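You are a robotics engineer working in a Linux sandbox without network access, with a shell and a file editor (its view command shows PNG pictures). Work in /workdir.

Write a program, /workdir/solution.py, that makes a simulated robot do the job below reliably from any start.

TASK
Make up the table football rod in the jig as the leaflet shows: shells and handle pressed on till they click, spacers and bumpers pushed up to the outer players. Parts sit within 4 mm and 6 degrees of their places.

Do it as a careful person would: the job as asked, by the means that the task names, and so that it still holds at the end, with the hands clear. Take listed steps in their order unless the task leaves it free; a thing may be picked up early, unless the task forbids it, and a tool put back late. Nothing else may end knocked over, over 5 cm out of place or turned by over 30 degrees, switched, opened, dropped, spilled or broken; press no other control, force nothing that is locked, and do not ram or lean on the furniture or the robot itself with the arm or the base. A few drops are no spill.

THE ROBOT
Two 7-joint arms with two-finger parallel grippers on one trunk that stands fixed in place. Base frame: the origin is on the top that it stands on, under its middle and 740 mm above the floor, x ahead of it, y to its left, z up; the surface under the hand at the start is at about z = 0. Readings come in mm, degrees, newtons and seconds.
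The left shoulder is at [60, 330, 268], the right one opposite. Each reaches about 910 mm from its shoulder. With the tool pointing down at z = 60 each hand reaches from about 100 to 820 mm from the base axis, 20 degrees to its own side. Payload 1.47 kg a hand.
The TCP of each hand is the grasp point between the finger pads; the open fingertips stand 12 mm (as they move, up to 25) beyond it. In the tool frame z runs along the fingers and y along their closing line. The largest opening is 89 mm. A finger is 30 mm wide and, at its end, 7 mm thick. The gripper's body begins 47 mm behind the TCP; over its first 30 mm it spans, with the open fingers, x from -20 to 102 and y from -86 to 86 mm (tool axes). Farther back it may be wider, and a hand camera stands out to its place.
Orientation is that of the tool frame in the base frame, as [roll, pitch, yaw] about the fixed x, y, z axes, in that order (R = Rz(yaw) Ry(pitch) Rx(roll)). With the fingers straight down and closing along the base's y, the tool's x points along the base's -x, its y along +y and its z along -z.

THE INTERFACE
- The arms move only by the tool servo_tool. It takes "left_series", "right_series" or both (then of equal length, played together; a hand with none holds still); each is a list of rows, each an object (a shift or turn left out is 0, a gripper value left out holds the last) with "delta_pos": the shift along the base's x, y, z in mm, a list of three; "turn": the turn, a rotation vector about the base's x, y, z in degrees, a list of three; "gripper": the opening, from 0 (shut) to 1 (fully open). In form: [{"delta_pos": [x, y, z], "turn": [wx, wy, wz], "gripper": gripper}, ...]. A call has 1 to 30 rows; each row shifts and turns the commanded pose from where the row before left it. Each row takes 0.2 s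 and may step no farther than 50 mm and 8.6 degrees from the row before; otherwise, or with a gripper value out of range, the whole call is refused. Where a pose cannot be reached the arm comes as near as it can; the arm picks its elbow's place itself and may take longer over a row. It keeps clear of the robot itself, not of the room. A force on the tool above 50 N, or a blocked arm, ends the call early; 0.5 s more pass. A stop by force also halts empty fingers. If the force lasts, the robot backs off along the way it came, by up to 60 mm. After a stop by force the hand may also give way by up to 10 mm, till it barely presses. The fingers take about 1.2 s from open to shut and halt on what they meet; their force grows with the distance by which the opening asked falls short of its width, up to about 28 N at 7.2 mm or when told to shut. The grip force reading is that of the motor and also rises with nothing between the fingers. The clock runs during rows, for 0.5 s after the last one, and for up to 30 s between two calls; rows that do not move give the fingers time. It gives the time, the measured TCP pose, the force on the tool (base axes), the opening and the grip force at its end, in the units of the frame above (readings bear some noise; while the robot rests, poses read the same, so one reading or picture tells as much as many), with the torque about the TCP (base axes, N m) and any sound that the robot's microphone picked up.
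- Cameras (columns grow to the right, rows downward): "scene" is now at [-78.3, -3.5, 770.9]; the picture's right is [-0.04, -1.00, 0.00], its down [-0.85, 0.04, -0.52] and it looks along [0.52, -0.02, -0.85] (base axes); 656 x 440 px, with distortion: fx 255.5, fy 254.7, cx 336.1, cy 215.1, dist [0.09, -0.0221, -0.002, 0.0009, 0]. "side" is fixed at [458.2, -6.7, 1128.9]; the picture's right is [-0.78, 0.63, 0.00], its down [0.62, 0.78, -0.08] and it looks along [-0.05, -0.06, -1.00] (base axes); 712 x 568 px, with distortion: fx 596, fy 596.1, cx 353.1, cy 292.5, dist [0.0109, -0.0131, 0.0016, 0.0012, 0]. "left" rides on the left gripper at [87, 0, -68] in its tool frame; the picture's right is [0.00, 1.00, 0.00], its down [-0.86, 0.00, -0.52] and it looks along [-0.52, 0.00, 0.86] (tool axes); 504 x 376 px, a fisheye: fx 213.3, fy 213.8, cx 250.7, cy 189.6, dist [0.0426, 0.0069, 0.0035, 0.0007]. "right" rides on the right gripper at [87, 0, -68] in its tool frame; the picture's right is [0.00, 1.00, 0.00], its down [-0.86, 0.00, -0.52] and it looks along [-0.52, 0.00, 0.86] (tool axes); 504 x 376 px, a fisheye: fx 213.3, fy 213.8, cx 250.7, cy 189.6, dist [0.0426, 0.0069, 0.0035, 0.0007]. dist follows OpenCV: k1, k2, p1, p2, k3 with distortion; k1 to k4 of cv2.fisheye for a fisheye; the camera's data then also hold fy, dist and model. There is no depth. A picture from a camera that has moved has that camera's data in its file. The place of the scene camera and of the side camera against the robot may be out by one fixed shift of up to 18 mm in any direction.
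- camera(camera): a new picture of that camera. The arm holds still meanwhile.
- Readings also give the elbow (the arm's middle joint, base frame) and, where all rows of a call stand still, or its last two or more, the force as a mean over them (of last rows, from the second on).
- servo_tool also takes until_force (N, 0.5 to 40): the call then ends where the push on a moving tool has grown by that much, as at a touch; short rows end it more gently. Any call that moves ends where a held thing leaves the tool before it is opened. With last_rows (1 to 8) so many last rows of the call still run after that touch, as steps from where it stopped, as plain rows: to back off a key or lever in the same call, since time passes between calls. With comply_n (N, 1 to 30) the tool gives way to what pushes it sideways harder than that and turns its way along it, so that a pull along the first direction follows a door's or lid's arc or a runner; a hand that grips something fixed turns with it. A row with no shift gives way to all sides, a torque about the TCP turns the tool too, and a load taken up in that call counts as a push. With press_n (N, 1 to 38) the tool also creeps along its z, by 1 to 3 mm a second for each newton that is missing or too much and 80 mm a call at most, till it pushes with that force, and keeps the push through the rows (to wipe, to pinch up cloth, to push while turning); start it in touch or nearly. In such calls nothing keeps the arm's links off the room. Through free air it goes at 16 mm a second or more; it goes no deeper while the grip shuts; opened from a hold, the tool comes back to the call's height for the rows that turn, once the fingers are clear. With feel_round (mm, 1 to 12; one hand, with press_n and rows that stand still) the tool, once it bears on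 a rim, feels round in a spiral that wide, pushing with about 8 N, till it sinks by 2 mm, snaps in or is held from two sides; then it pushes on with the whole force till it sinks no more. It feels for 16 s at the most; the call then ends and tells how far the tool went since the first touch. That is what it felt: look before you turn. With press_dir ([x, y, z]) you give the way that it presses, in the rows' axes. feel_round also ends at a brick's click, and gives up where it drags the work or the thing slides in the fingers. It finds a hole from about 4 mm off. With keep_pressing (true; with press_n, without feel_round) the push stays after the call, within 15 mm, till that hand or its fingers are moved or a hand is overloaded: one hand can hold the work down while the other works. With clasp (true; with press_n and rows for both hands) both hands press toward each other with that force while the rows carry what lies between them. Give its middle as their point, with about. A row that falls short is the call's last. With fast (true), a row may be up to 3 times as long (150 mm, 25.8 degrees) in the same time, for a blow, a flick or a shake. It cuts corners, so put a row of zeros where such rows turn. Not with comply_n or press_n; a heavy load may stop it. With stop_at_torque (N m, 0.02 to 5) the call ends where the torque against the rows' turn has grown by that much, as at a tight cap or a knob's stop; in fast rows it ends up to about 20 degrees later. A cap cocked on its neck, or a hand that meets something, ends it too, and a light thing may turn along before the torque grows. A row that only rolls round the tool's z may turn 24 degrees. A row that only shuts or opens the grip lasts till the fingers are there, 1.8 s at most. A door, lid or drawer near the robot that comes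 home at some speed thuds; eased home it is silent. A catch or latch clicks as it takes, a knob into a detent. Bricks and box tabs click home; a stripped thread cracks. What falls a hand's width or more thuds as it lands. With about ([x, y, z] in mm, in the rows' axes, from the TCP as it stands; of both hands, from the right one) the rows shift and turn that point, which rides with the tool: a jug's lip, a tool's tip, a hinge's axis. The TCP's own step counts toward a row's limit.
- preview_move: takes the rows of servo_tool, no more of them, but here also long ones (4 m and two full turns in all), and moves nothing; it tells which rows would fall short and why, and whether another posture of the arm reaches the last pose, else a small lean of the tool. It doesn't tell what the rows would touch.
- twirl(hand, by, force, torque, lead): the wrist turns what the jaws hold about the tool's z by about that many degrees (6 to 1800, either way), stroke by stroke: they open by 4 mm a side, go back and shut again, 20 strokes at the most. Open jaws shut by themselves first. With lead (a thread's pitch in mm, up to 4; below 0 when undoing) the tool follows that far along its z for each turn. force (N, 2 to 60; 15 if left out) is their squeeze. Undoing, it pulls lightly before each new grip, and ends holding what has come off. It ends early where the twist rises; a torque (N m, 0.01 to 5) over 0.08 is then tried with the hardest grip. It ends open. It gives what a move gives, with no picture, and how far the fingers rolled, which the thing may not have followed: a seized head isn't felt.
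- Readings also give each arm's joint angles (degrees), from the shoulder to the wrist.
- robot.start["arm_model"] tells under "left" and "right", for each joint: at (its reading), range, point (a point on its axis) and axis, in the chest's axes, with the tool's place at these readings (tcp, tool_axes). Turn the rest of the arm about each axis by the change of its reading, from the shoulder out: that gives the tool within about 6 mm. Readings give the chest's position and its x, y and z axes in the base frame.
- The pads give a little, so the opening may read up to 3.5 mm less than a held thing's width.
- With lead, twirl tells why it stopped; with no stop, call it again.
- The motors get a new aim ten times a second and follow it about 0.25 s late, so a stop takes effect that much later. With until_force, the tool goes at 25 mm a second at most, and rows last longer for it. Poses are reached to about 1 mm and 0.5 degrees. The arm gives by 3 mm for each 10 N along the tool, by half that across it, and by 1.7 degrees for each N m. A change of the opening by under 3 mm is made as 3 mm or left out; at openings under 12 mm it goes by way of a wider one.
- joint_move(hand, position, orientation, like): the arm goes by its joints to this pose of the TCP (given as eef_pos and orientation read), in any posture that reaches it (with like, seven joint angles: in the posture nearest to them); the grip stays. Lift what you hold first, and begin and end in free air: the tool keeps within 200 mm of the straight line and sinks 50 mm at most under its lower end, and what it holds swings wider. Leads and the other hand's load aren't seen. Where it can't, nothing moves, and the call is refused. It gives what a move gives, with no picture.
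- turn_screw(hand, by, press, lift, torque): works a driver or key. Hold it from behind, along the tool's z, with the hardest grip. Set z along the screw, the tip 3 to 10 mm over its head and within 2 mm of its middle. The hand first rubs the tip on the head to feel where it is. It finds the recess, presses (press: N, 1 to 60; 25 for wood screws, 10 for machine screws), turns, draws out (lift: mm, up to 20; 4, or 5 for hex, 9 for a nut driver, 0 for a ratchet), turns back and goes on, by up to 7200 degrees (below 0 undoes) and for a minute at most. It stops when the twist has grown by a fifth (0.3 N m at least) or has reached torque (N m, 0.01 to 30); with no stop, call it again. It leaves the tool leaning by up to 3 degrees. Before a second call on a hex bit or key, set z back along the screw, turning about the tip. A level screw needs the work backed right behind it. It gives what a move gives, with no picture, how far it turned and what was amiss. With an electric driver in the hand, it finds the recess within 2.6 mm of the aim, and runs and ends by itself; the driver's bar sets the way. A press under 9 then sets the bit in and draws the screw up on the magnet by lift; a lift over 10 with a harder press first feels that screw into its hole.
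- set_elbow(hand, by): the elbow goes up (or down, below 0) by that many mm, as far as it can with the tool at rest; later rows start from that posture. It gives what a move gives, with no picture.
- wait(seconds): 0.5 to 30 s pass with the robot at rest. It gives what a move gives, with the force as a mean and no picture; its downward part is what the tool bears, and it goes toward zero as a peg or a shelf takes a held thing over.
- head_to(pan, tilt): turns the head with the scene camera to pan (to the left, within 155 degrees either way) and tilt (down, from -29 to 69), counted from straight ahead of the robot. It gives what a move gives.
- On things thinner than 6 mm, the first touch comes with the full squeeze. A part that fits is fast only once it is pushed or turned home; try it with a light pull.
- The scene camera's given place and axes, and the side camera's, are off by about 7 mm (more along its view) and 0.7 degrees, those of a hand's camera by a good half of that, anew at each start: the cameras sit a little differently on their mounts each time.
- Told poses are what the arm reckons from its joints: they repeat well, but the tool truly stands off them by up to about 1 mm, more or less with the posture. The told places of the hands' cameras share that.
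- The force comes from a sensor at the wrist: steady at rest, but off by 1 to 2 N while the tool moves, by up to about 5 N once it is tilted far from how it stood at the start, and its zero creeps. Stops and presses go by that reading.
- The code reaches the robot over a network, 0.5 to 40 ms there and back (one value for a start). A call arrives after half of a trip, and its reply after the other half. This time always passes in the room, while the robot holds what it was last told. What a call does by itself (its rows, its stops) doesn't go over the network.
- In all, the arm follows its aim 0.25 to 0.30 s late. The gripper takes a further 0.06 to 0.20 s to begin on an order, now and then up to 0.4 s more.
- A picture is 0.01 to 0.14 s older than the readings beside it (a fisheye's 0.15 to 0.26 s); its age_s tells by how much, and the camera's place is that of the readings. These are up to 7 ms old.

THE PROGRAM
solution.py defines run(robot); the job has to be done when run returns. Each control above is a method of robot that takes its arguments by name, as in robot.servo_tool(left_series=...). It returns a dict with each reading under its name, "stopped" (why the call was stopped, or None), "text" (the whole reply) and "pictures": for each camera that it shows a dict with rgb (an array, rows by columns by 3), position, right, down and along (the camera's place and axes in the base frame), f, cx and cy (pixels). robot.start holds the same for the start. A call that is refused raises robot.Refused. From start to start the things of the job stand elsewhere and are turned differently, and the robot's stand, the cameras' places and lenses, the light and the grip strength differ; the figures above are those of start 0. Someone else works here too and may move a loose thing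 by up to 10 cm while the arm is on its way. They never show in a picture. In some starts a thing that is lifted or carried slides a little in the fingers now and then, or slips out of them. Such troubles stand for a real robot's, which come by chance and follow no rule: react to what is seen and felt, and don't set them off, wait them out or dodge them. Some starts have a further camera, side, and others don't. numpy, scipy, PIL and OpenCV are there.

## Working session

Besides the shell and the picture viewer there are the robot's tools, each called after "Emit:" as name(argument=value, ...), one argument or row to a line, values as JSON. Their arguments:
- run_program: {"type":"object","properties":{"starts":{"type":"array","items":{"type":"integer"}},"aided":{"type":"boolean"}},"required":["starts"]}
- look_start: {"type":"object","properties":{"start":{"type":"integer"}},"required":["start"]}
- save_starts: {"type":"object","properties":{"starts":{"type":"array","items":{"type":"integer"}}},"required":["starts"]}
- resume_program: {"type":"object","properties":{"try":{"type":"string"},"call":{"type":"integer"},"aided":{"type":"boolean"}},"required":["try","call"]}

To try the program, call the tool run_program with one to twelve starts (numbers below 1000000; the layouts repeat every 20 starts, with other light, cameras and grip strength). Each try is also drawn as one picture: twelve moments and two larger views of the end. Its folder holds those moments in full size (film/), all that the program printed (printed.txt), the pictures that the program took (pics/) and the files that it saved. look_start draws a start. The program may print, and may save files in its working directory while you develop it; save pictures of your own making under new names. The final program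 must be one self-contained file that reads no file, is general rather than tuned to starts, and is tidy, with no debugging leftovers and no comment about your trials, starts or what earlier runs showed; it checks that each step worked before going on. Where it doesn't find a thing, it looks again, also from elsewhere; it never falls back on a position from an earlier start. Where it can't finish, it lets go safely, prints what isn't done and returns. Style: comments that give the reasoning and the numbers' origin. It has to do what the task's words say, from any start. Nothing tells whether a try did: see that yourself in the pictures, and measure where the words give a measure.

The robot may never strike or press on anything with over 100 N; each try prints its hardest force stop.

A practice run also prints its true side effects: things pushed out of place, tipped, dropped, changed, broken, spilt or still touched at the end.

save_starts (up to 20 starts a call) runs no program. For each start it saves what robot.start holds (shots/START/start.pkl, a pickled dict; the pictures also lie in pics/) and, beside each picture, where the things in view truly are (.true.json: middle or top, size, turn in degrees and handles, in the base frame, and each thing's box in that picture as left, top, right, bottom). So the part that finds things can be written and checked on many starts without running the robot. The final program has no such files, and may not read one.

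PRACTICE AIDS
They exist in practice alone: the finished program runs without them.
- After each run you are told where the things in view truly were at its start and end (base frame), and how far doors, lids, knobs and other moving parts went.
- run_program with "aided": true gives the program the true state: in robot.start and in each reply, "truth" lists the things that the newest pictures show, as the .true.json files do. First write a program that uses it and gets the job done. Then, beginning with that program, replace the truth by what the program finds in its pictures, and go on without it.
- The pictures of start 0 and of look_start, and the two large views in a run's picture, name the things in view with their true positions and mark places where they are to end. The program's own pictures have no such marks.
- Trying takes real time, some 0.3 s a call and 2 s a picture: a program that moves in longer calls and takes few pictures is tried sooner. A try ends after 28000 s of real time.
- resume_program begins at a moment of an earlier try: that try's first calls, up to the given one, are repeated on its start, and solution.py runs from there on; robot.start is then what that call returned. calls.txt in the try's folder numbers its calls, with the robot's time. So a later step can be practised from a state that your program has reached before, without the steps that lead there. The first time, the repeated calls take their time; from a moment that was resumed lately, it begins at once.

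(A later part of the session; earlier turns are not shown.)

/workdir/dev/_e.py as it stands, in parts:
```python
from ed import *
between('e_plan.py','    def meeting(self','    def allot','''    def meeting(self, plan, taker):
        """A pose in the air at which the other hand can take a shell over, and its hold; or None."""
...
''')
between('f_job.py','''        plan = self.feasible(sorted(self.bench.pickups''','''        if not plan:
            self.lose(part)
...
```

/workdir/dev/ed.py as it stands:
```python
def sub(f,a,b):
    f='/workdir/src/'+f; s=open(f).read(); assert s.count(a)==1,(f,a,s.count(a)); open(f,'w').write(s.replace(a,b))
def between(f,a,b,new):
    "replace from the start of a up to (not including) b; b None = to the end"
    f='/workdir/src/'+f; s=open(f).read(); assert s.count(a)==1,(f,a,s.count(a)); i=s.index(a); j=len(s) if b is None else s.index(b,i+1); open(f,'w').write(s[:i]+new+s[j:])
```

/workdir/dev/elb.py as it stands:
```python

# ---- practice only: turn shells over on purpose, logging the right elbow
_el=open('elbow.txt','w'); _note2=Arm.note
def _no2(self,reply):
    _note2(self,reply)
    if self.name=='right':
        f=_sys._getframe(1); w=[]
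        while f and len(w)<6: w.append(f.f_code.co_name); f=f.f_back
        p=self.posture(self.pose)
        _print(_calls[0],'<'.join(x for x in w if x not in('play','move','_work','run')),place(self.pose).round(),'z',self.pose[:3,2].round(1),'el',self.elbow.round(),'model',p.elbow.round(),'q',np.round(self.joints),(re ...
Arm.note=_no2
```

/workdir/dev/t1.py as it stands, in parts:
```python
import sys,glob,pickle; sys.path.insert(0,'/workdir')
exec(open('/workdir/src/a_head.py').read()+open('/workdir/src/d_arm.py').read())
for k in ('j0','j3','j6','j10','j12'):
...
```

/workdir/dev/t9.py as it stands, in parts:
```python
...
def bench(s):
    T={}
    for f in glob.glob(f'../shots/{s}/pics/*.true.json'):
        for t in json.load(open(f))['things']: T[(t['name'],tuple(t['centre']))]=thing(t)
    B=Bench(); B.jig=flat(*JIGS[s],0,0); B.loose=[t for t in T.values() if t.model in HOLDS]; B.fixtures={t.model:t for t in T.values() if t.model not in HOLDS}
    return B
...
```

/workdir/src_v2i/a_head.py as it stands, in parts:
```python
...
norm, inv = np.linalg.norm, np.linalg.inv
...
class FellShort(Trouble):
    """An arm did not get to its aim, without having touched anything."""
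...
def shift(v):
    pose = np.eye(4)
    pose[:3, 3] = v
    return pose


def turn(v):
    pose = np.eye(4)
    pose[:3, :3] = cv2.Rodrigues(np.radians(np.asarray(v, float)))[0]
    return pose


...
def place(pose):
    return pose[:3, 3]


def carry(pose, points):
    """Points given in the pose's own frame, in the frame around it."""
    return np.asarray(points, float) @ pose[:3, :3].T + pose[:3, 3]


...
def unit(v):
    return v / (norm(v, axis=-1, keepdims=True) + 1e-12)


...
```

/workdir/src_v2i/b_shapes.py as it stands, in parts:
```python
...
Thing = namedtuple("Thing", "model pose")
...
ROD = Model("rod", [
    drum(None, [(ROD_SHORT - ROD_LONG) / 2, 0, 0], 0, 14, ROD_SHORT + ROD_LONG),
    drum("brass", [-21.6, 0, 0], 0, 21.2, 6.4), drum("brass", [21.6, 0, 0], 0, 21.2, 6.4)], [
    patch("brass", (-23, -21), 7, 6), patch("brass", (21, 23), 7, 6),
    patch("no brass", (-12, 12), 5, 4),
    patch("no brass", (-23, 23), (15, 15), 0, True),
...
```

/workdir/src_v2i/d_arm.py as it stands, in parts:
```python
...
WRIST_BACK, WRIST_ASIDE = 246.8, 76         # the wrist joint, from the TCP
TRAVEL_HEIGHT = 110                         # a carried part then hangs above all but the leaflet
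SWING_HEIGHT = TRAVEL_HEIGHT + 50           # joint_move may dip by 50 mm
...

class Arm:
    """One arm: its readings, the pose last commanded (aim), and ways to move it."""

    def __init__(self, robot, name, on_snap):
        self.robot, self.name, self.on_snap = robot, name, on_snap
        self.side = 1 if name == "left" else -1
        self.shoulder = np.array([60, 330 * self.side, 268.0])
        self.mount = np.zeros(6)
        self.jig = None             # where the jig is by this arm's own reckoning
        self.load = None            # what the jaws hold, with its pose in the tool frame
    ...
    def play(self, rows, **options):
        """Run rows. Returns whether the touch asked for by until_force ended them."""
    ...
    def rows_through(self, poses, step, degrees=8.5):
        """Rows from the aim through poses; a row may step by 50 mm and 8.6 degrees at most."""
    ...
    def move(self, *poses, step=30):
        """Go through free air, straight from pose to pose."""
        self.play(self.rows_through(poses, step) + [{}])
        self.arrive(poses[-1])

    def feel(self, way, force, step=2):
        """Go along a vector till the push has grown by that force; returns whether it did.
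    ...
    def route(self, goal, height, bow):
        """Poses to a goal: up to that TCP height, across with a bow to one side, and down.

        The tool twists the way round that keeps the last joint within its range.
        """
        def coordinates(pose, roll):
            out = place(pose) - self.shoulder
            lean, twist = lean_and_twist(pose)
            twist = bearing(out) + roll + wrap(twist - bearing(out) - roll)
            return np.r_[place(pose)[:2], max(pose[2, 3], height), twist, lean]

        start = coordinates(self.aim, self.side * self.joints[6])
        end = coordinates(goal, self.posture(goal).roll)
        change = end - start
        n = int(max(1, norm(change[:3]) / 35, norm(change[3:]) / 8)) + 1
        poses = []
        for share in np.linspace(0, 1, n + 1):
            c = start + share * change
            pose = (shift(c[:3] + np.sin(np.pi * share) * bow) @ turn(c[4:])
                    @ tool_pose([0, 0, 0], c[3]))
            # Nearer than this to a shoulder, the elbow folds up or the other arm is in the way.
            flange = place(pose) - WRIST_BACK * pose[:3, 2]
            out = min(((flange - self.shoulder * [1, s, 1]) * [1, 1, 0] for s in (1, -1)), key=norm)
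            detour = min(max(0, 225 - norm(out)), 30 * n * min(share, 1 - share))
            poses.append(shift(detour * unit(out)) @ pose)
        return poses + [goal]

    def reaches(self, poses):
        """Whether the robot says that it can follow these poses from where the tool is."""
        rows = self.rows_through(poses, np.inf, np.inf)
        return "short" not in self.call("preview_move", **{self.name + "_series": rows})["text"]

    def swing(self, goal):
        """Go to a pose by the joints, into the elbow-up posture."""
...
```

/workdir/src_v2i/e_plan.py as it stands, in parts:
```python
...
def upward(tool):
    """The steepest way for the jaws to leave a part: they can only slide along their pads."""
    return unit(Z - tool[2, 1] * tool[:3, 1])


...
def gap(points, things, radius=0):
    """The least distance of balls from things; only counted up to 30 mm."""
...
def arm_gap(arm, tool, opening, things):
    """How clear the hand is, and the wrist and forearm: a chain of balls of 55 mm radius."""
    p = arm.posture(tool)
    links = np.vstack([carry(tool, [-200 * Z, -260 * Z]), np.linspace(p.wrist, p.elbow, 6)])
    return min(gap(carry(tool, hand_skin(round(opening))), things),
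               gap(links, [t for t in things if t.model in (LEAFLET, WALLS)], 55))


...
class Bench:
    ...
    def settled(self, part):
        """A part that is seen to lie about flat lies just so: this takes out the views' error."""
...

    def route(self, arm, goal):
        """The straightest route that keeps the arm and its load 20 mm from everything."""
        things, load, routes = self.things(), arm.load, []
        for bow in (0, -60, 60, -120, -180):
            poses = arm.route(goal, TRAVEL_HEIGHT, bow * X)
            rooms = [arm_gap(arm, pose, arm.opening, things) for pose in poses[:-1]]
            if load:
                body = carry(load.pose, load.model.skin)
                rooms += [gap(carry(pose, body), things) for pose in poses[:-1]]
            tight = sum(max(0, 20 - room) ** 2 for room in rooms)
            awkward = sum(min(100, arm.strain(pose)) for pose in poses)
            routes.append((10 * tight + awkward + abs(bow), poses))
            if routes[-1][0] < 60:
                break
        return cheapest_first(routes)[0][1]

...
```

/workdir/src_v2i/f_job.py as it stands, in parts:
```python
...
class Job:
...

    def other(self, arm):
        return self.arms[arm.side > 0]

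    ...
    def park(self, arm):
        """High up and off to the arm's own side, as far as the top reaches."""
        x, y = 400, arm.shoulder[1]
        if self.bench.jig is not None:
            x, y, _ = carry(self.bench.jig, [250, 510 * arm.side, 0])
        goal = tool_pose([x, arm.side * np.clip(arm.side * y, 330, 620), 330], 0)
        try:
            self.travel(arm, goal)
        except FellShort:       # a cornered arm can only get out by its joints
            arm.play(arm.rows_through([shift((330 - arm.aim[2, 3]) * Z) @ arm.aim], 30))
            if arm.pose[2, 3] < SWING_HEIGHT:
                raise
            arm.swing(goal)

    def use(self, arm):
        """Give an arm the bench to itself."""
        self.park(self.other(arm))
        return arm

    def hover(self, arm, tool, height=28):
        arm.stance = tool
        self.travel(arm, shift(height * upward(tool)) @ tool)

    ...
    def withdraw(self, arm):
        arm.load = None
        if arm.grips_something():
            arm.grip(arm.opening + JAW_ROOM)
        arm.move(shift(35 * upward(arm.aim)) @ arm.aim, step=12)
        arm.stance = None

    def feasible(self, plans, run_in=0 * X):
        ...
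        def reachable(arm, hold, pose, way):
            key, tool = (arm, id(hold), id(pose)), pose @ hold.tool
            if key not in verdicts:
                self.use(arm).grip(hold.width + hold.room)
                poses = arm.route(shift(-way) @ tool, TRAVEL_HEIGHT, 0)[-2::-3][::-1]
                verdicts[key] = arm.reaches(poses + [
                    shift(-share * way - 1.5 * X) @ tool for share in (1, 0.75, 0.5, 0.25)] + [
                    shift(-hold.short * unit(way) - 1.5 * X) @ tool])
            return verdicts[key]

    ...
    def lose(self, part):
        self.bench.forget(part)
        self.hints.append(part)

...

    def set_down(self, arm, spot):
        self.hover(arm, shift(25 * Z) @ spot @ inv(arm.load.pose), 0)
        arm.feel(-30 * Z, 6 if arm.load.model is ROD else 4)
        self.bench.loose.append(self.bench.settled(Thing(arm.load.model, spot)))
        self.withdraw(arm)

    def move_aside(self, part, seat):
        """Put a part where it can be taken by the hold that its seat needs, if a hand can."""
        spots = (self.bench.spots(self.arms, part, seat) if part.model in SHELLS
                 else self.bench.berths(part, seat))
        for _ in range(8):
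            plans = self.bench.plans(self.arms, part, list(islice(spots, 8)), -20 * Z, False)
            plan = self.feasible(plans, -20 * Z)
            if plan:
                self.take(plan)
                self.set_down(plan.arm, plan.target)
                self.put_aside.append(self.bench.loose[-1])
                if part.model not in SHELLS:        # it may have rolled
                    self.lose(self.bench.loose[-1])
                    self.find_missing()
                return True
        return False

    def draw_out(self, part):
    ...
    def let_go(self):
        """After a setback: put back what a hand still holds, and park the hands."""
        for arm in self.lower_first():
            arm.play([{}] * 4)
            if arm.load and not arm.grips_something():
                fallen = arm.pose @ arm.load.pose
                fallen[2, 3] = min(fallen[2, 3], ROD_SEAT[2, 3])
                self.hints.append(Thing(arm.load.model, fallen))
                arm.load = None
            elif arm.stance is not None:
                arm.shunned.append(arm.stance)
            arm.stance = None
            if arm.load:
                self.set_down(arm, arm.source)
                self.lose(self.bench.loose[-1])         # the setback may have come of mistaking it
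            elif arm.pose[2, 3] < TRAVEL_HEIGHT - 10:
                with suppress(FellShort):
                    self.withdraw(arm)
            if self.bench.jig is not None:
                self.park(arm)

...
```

```bash
cd /workdir/dev; cat > /tmp/e1.py <<'EOF'
from ed import *
sub('d_arm.py','''class Arm:
    """One arm''','''def off_column(point):
    """The level vector to a point from the nearer of the two arms' columns."""
    return (point - [60, 330 * np.sign(point[1] or 1), 0]) * [1, 1, 0]


class Arm:
    """One arm''')
between('d_arm.py','''            flange = place(pose) - WRIST_BACK * pose[:3, 2]
            out = min(''','''        return poses + [goal]''','''            # The ways up and down slant away from it, by 1 in 3.
            out = off_column(place(pose) - WRIST_BACK * pose[:3, 2])
            most = min(30 * n * share + (start[2] - self.aim[2, 3]) / 3,
                       30 * n * (1 - share) + (end[2] - goal[2, 3]) / 3)
            poses.append(shift(np.clip(225 - norm(out), 0, most) * unit(out)) @ pose)
''')
between('e_plan.py','''    def route(self, arm, goal):''','''            awkward = sum(''','''    def rooms(self, arm, pose):
        """How clear of everything an arm would be at a pose and, if it has one, its load."""
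        things, load = self.things(), arm.load
        return [arm_gap(arm, pose, arm.opening, things)] + (
            [gap(carry(pose @ load.pose, load.model.skin), things)] if load else [])

    def route(self, arm, goal):
        """The straightest route that keeps the arm and its load 20 mm from everything."""
        routes = []
        for bow in (0, -60, 60, -120, -180):
            poses = arm.route(goal, TRAVEL_HEIGHT, bow * X)
            tight = sum(max(0, 20 - room) ** 2
                        for pose in poses[:-1] for room in self.rooms(arm, pose))
''')
sub('f_job.py','''    def other(self, arm):''','''    def rise(self, arm, height):
        """Lift a hand. One that is cornered by the robot itself first edges aside into the open."""
        enough = min(5, *self.bench.rooms(arm, arm.aim))
        for length, heading in [(0, 0), *product((15, 40), range(0, 360, 45))]:
            aside = shift(carry(turn(heading * Z), length * X)) @ arm.aim
            high = shift(max(0, height - aside[2, 3]) * Z) @ aside
            if min(self.bench.rooms(arm, aside)) >= enough and arm.reaches([aside, high]):
                return arm.move(aside, high)
        raise FellShort(f"the {arm.name} hand is cornered")

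    def other(self, arm):''')
between('f_job.py','''        except FellShort:       # a cornered arm can only''','''    def use(self, arm):''','''        except FellShort:       # the joints may find a way where the tool's straight one is barred
            self.rise(arm, SWING_HEIGHT)
            arm.play(arm.rows_through([shift((330 - arm.aim[2, 3]) * Z) @ arm.aim], 30))
            arm.swing(goal)

''')
between('f_job.py','''                poses = arm.route(shift(-way) @ tool''','''            return verdicts[key]''','''                tool = shift(-1.5 * unit(off_column(place(tool)))) @ tool
                poses = arm.route(shift(35 * upward(tool) - way) @ tool, TRAVEL_HEIGHT, 0)
                verdicts[key] = arm.reaches(poses[-2::-3][::-1] + poses[-1:] + [
                    shift(-share * way) @ tool for share in (1, 0.75, 0.5, 0.25)] + [
                    shift(-hold.short * unit(way)) @ tool])
''')
between('f_job.py','''    def set_down(self, arm, spot):''','''    def move_aside(self''','''    def set_down(self, arm, spot):
        self.hover(arm, shift(25 * Z) @ spot @ inv(arm.load.pose), 0)
        self.lower(arm, spot)

    def lower(self, arm, spot):
        """Lower a load till it touches a spot that is right under it, and leave it there."""
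        drop = (arm.aim @ arm.load.pose - spot)[2, 3] + 5
        arm.feel(-drop * Z, 6 if arm.load.model is ROD else 4)
        self.bench.loose.append(self.bench.settled(Thing(arm.load.model, spot)))
        self.withdraw(arm)

    def put_back(self, arm):
        """Return a load to where it came from or, if the way is barred, put it down where it is."""
        try:
            self.rise(arm, TRAVEL_HEIGHT)
            self.set_down(arm, arm.source)
        except FellShort:
            if arm.load:
                held = arm.aim @ arm.load.pose
                self.lower(arm, shift(-held[2, 3] * Z) @ held)
        self.lose(self.bench.loose[-1])         # the setback may have come of mistaking it

''')
sub('f_job.py','''                self.set_down(arm, arm.source)
                self.lose(self.bench.loose[-1])         # the setback may have come of mistaking it
''','''                self.put_back(arm)
''')
EOF
PYTHONPATH=$PYTHONPATH:. python3 /tmp/e1.py; cd ..; ./mk.sh dev/elb.py; awk 'length>100{print FILENAME": "FNR}' src/*.py; grep -n "def withdraw" -A8 src/f_job.py; grep -n "def let_go" -A24 src/f_job.py
```

```text
126:    def withdraw(self, arm):
127-        arm.load = None
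128-        if arm.grips_something():
129-            arm.grip(arm.opening + JAW_ROOM)
130-        arm.move(shift(35 * upward(arm.aim)) @ arm.aim, step=12)
131-        arm.stance = None
132-
133-    def feasible(self, plans, run_in=0 * X):
134-        """The first of the plans whose poses the robot itself says it can reach, or None.
404:    def let_go(self):
405-        """After a setback: put back what a hand still holds, and park the hands."""
406-        for arm in self.lower_first():
407-            arm.play([{}] * 4)
408-            if arm.load and not arm.grips_something():
409-                fallen = arm.pose @ arm.load.pose
410-                fallen[2, 3] = min(fallen[2, 3], ROD_SEAT[2, 3])
411-                self.hints.append(Thing(arm.load.model, fallen))
412-                arm.load = None
413-            elif arm.stance is not None:
414-                arm.shunned.append(arm.stance)
415-            arm.stance = None
416-            if arm.load:
417-                self.put_back(arm)
418-            elif arm.pose[2, 3] < TRAVEL_HEIGHT - 10:
419-                with suppress(FellShort):
420-                    self.withdraw(arm)
421-            if self.bench.jig is not None:
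422-                self.park(arm)
423-
424-    # Fitting the parts
425-
426-    def lay(self, arm, step, target, run_in):
427-        """Lower a shell or the rod till it touches; on a wall or a pin it lands 5 mm too high."""
428-        for dx, dy in SEARCH[:13]:
```

```bash
cd /workdir && ls && cat mk.sh && wc -l src/*.py solution.py && diff -ru src_v2i src | head -400
```

```text
dev
el.sh
lg.sh
lst.py
mk.sh
pics
runs
shots
solution.py
src
src_v1
src_v2a
src_v2b
src_v2c
src_v2d
src_v2e
src_v2f
src_v2g
src_v2h
src_v2i
start0
tmp
#!/bin/bash
cd /workdir; if [ "$1" = final ]; then cat src/*.py > solution.py; else cat src/*.py dev/dbg.py $1 > solution.py; fi; (cd tmp; python3 -c "exec(open('../solution.py').read())")
   112 src/a_head.py
   261 src/b_shapes.py
   452 src/c_vision.py
   243 src/d_arm.py
   476 src/e_plan.py
   630 src/f_job.py
  2275 solution.py
  4449 total
diff -ru src_v2i/d_arm.py src/d_arm.py
--- src_v2i/d_arm.py	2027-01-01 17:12:02.605323765 +0000
+++ src/d_arm.py	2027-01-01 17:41:08.639386383 +0000
@@ -21,6 +21,11 @@
 Posture = namedtuple("Posture", "elbow wrist heading stretch swivel bend roll")
 
 
+def off_column(point):
+    """The level vector to a point from the nearer of the two arms' columns."""
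+    return (point - [60, 330 * np.sign(point[1] or 1), 0]) * [1, 1, 0]
+
+
 class Arm:
     """One arm: its readings, the pose last commanded (aim), and ways to move it."""
 
@@ -182,10 +187,11 @@
             pose = (shift(c[:3] + np.sin(np.pi * share) * bow) @ turn(c[4:])
                     @ tool_pose([0, 0, 0], c[3]))
             # Nearer than this to a shoulder, the elbow folds up or the other arm is in the way.
-            flange = place(pose) - WRIST_BACK * pose[:3, 2]
-            out = min(((flange - self.shoulder * [1, s, 1]) * [1, 1, 0] for s in (1, -1)), key=norm)
-            detour = min(max(0, 225 - norm(out)), 30 * n * min(share, 1 - share))
-            poses.append(shift(detour * unit(out)) @ pose)
+            # The ways up and down slant away from it, by 1 in 3.
+            out = off_column(place(pose) - WRIST_BACK * pose[:3, 2])
+            most = min(30 * n * share + (start[2] - self.aim[2, 3]) / 3,
+                       30 * n * (1 - share) + (end[2] - goal[2, 3]) / 3)
+            poses.append(shift(np.clip(225 - norm(out), 0, most) * unit(out)) @ pose)
         return poses + [goal]
 
     def reaches(self, poses):
diff -ru src_v2i/e_plan.py src/e_plan.py
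--- src_v2i/e_plan.py	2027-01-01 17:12:02.605375415 +0000
+++ src/e_plan.py	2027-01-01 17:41:08.639542533 +0000
@@ -327,16 +327,19 @@
         first = np.sign(arm.posture(arm.pose).roll)
         return arm, sorted(chosen, key=lambda pose: -first * arm.posture(pose).roll)
 
+    def rooms(self, arm, pose):
+        """How clear of everything an arm would be at a pose and, if it has one, its load."""
+        things, load = self.things(), arm.load
+        return [arm_gap(arm, pose, arm.opening, things)] + (
+            [gap(carry(pose @ load.pose, load.model.skin), things)] if load else [])
+
     def route(self, arm, goal):
         """The straightest route that keeps the arm and its load 20 mm from everything."""
-        things, load, routes = self.things(), arm.load, []
+        routes = []
         for bow in (0, -60, 60, -120, -180):
             poses = arm.route(goal, TRAVEL_HEIGHT, bow * X)
-            rooms = [arm_gap(arm, pose, arm.opening, things) for pose in poses[:-1]]
-            if load:
-                body = carry(load.pose, load.model.skin)
-                rooms += [gap(carry(pose, body), things) for pose in poses[:-1]]
-            tight = sum(max(0, 20 - room) ** 2 for room in rooms)
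+            tight = sum(max(0, 20 - room) ** 2
+                        for pose in poses[:-1] for room in self.rooms(arm, pose))
             awkward = sum(min(100, arm.strain(pose)) for pose in poses)
             routes.append((10 * tight + awkward + abs(bow), poses))
             if routes[-1][0] < 60:
diff -ru src_v2i/f_job.py src/f_job.py
--- src_v2i/f_job.py	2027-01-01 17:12:02.605393865 +0000
+++ src/f_job.py	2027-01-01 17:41:08.639958693 +0000
@@ -77,6 +77,16 @@
         if not near(arm.pose, goal, 1.5, 1):
             arm.move(goal)
 
+    def rise(self, arm, height):
+        """Lift a hand. One that is cornered by the robot itself first edges aside into the open."""
+        enough = min(5, *self.bench.rooms(arm, arm.aim))
+        for length, heading in [(0, 0), *product((15, 40), range(0, 360, 45))]:
+            aside = shift(carry(turn(heading * Z), length * X)) @ arm.aim
+            high = shift(max(0, height - aside[2, 3]) * Z) @ aside
+            if min(self.bench.rooms(arm, aside)) >= enough and arm.reaches([aside, high]):
+                return arm.move(aside, high)
+        raise FellShort(f"the {arm.name} hand is cornered")
+
     def other(self, arm):
         return self.arms[arm.side > 0]
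 
@@ -91,10 +101,9 @@
         goal = tool_pose([x, arm.side * np.clip(arm.side * y, 330, 620), 330], 0)
         try:
             self.travel(arm, goal)
-        except FellShort:       # a cornered arm can only get out by its joints
+        except FellShort:       # the joints may find a way where the tool's straight one is barred
+            self.rise(arm, SWING_HEIGHT)
             arm.play(arm.rows_through([shift((330 - arm.aim[2, 3]) * Z) @ arm.aim], 30))
-            if arm.pose[2, 3] < SWING_HEIGHT:
-                raise
             arm.swing(goal)
 
     def use(self, arm):
@@ -133,10 +142,11 @@
             key, tool = (arm, id(hold), id(pose)), pose @ hold.tool
             if key not in verdicts:
                 self.use(arm).grip(hold.width + hold.room)
-                poses = arm.route(shift(-way) @ tool, TRAVEL_HEIGHT, 0)[-2::-3][::-1]
-                verdicts[key] = arm.reaches(poses + [
-                    shift(-share * way - 1.5 * X) @ tool for share in (1, 0.75, 0.5, 0.25)] + [
-                    shift(-hold.short * unit(way) - 1.5 * X) @ tool])
+                tool = shift(-1.5 * unit(off_column(place(tool)))) @ tool
+                poses = arm.route(shift(35 * upward(tool) - way) @ tool, TRAVEL_HEIGHT, 0)
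+                verdicts[key] = arm.reaches(poses[-2::-3][::-1] + poses[-1:] + [
+                    shift(-share * way) @ tool for share in (1, 0.75, 0.5, 0.25)] + [
+                    shift(-hold.short * unit(way)) @ tool])
             return verdicts[key]
 
         for plan in plans:
@@ -302,10 +312,26 @@
 
     def set_down(self, arm, spot):
         self.hover(arm, shift(25 * Z) @ spot @ inv(arm.load.pose), 0)
-        arm.feel(-30 * Z, 6 if arm.load.model is ROD else 4)
+        self.lower(arm, spot)
+
+    def lower(self, arm, spot):
+        """Lower a load till it touches a spot that is right under it, and leave it there."""
+        drop = (arm.aim @ arm.load.pose - spot)[2, 3] + 5
+        arm.feel(-drop * Z, 6 if arm.load.model is ROD else 4)
         self.bench.loose.append(self.bench.settled(Thing(arm.load.model, spot)))
         self.withdraw(arm)
 
+    def put_back(self, arm):
+        """Return a load to where it came from or, if the way is barred, put it down where it is."""
+        try:
+            self.rise(arm, TRAVEL_HEIGHT)
+            self.set_down(arm, arm.source)
+        except FellShort:
+            if arm.load:
+                held = arm.aim @ arm.load.pose
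+                self.lower(arm, shift(-held[2, 3] * Z) @ held)
+        self.lose(self.bench.loose[-1])         # the setback may have come of mistaking it
+
     def move_aside(self, part, seat):
         """Put a part where it can be taken by the hold that its seat needs, if a hand can."""
         spots = (self.bench.spots(self.arms, part, seat) if part.model in SHELLS
@@ -388,8 +414,7 @@
                 arm.shunned.append(arm.stance)
             arm.stance = None
             if arm.load:
-                self.set_down(arm, arm.source)
-                self.lose(self.bench.loose[-1])         # the setback may have come of mistaking it
+                self.put_back(arm)
             elif arm.pose[2, 3] < TRAVEL_HEIGHT - 10:
                 with suppress(FellShort):
                     self.withdraw(arm)
```

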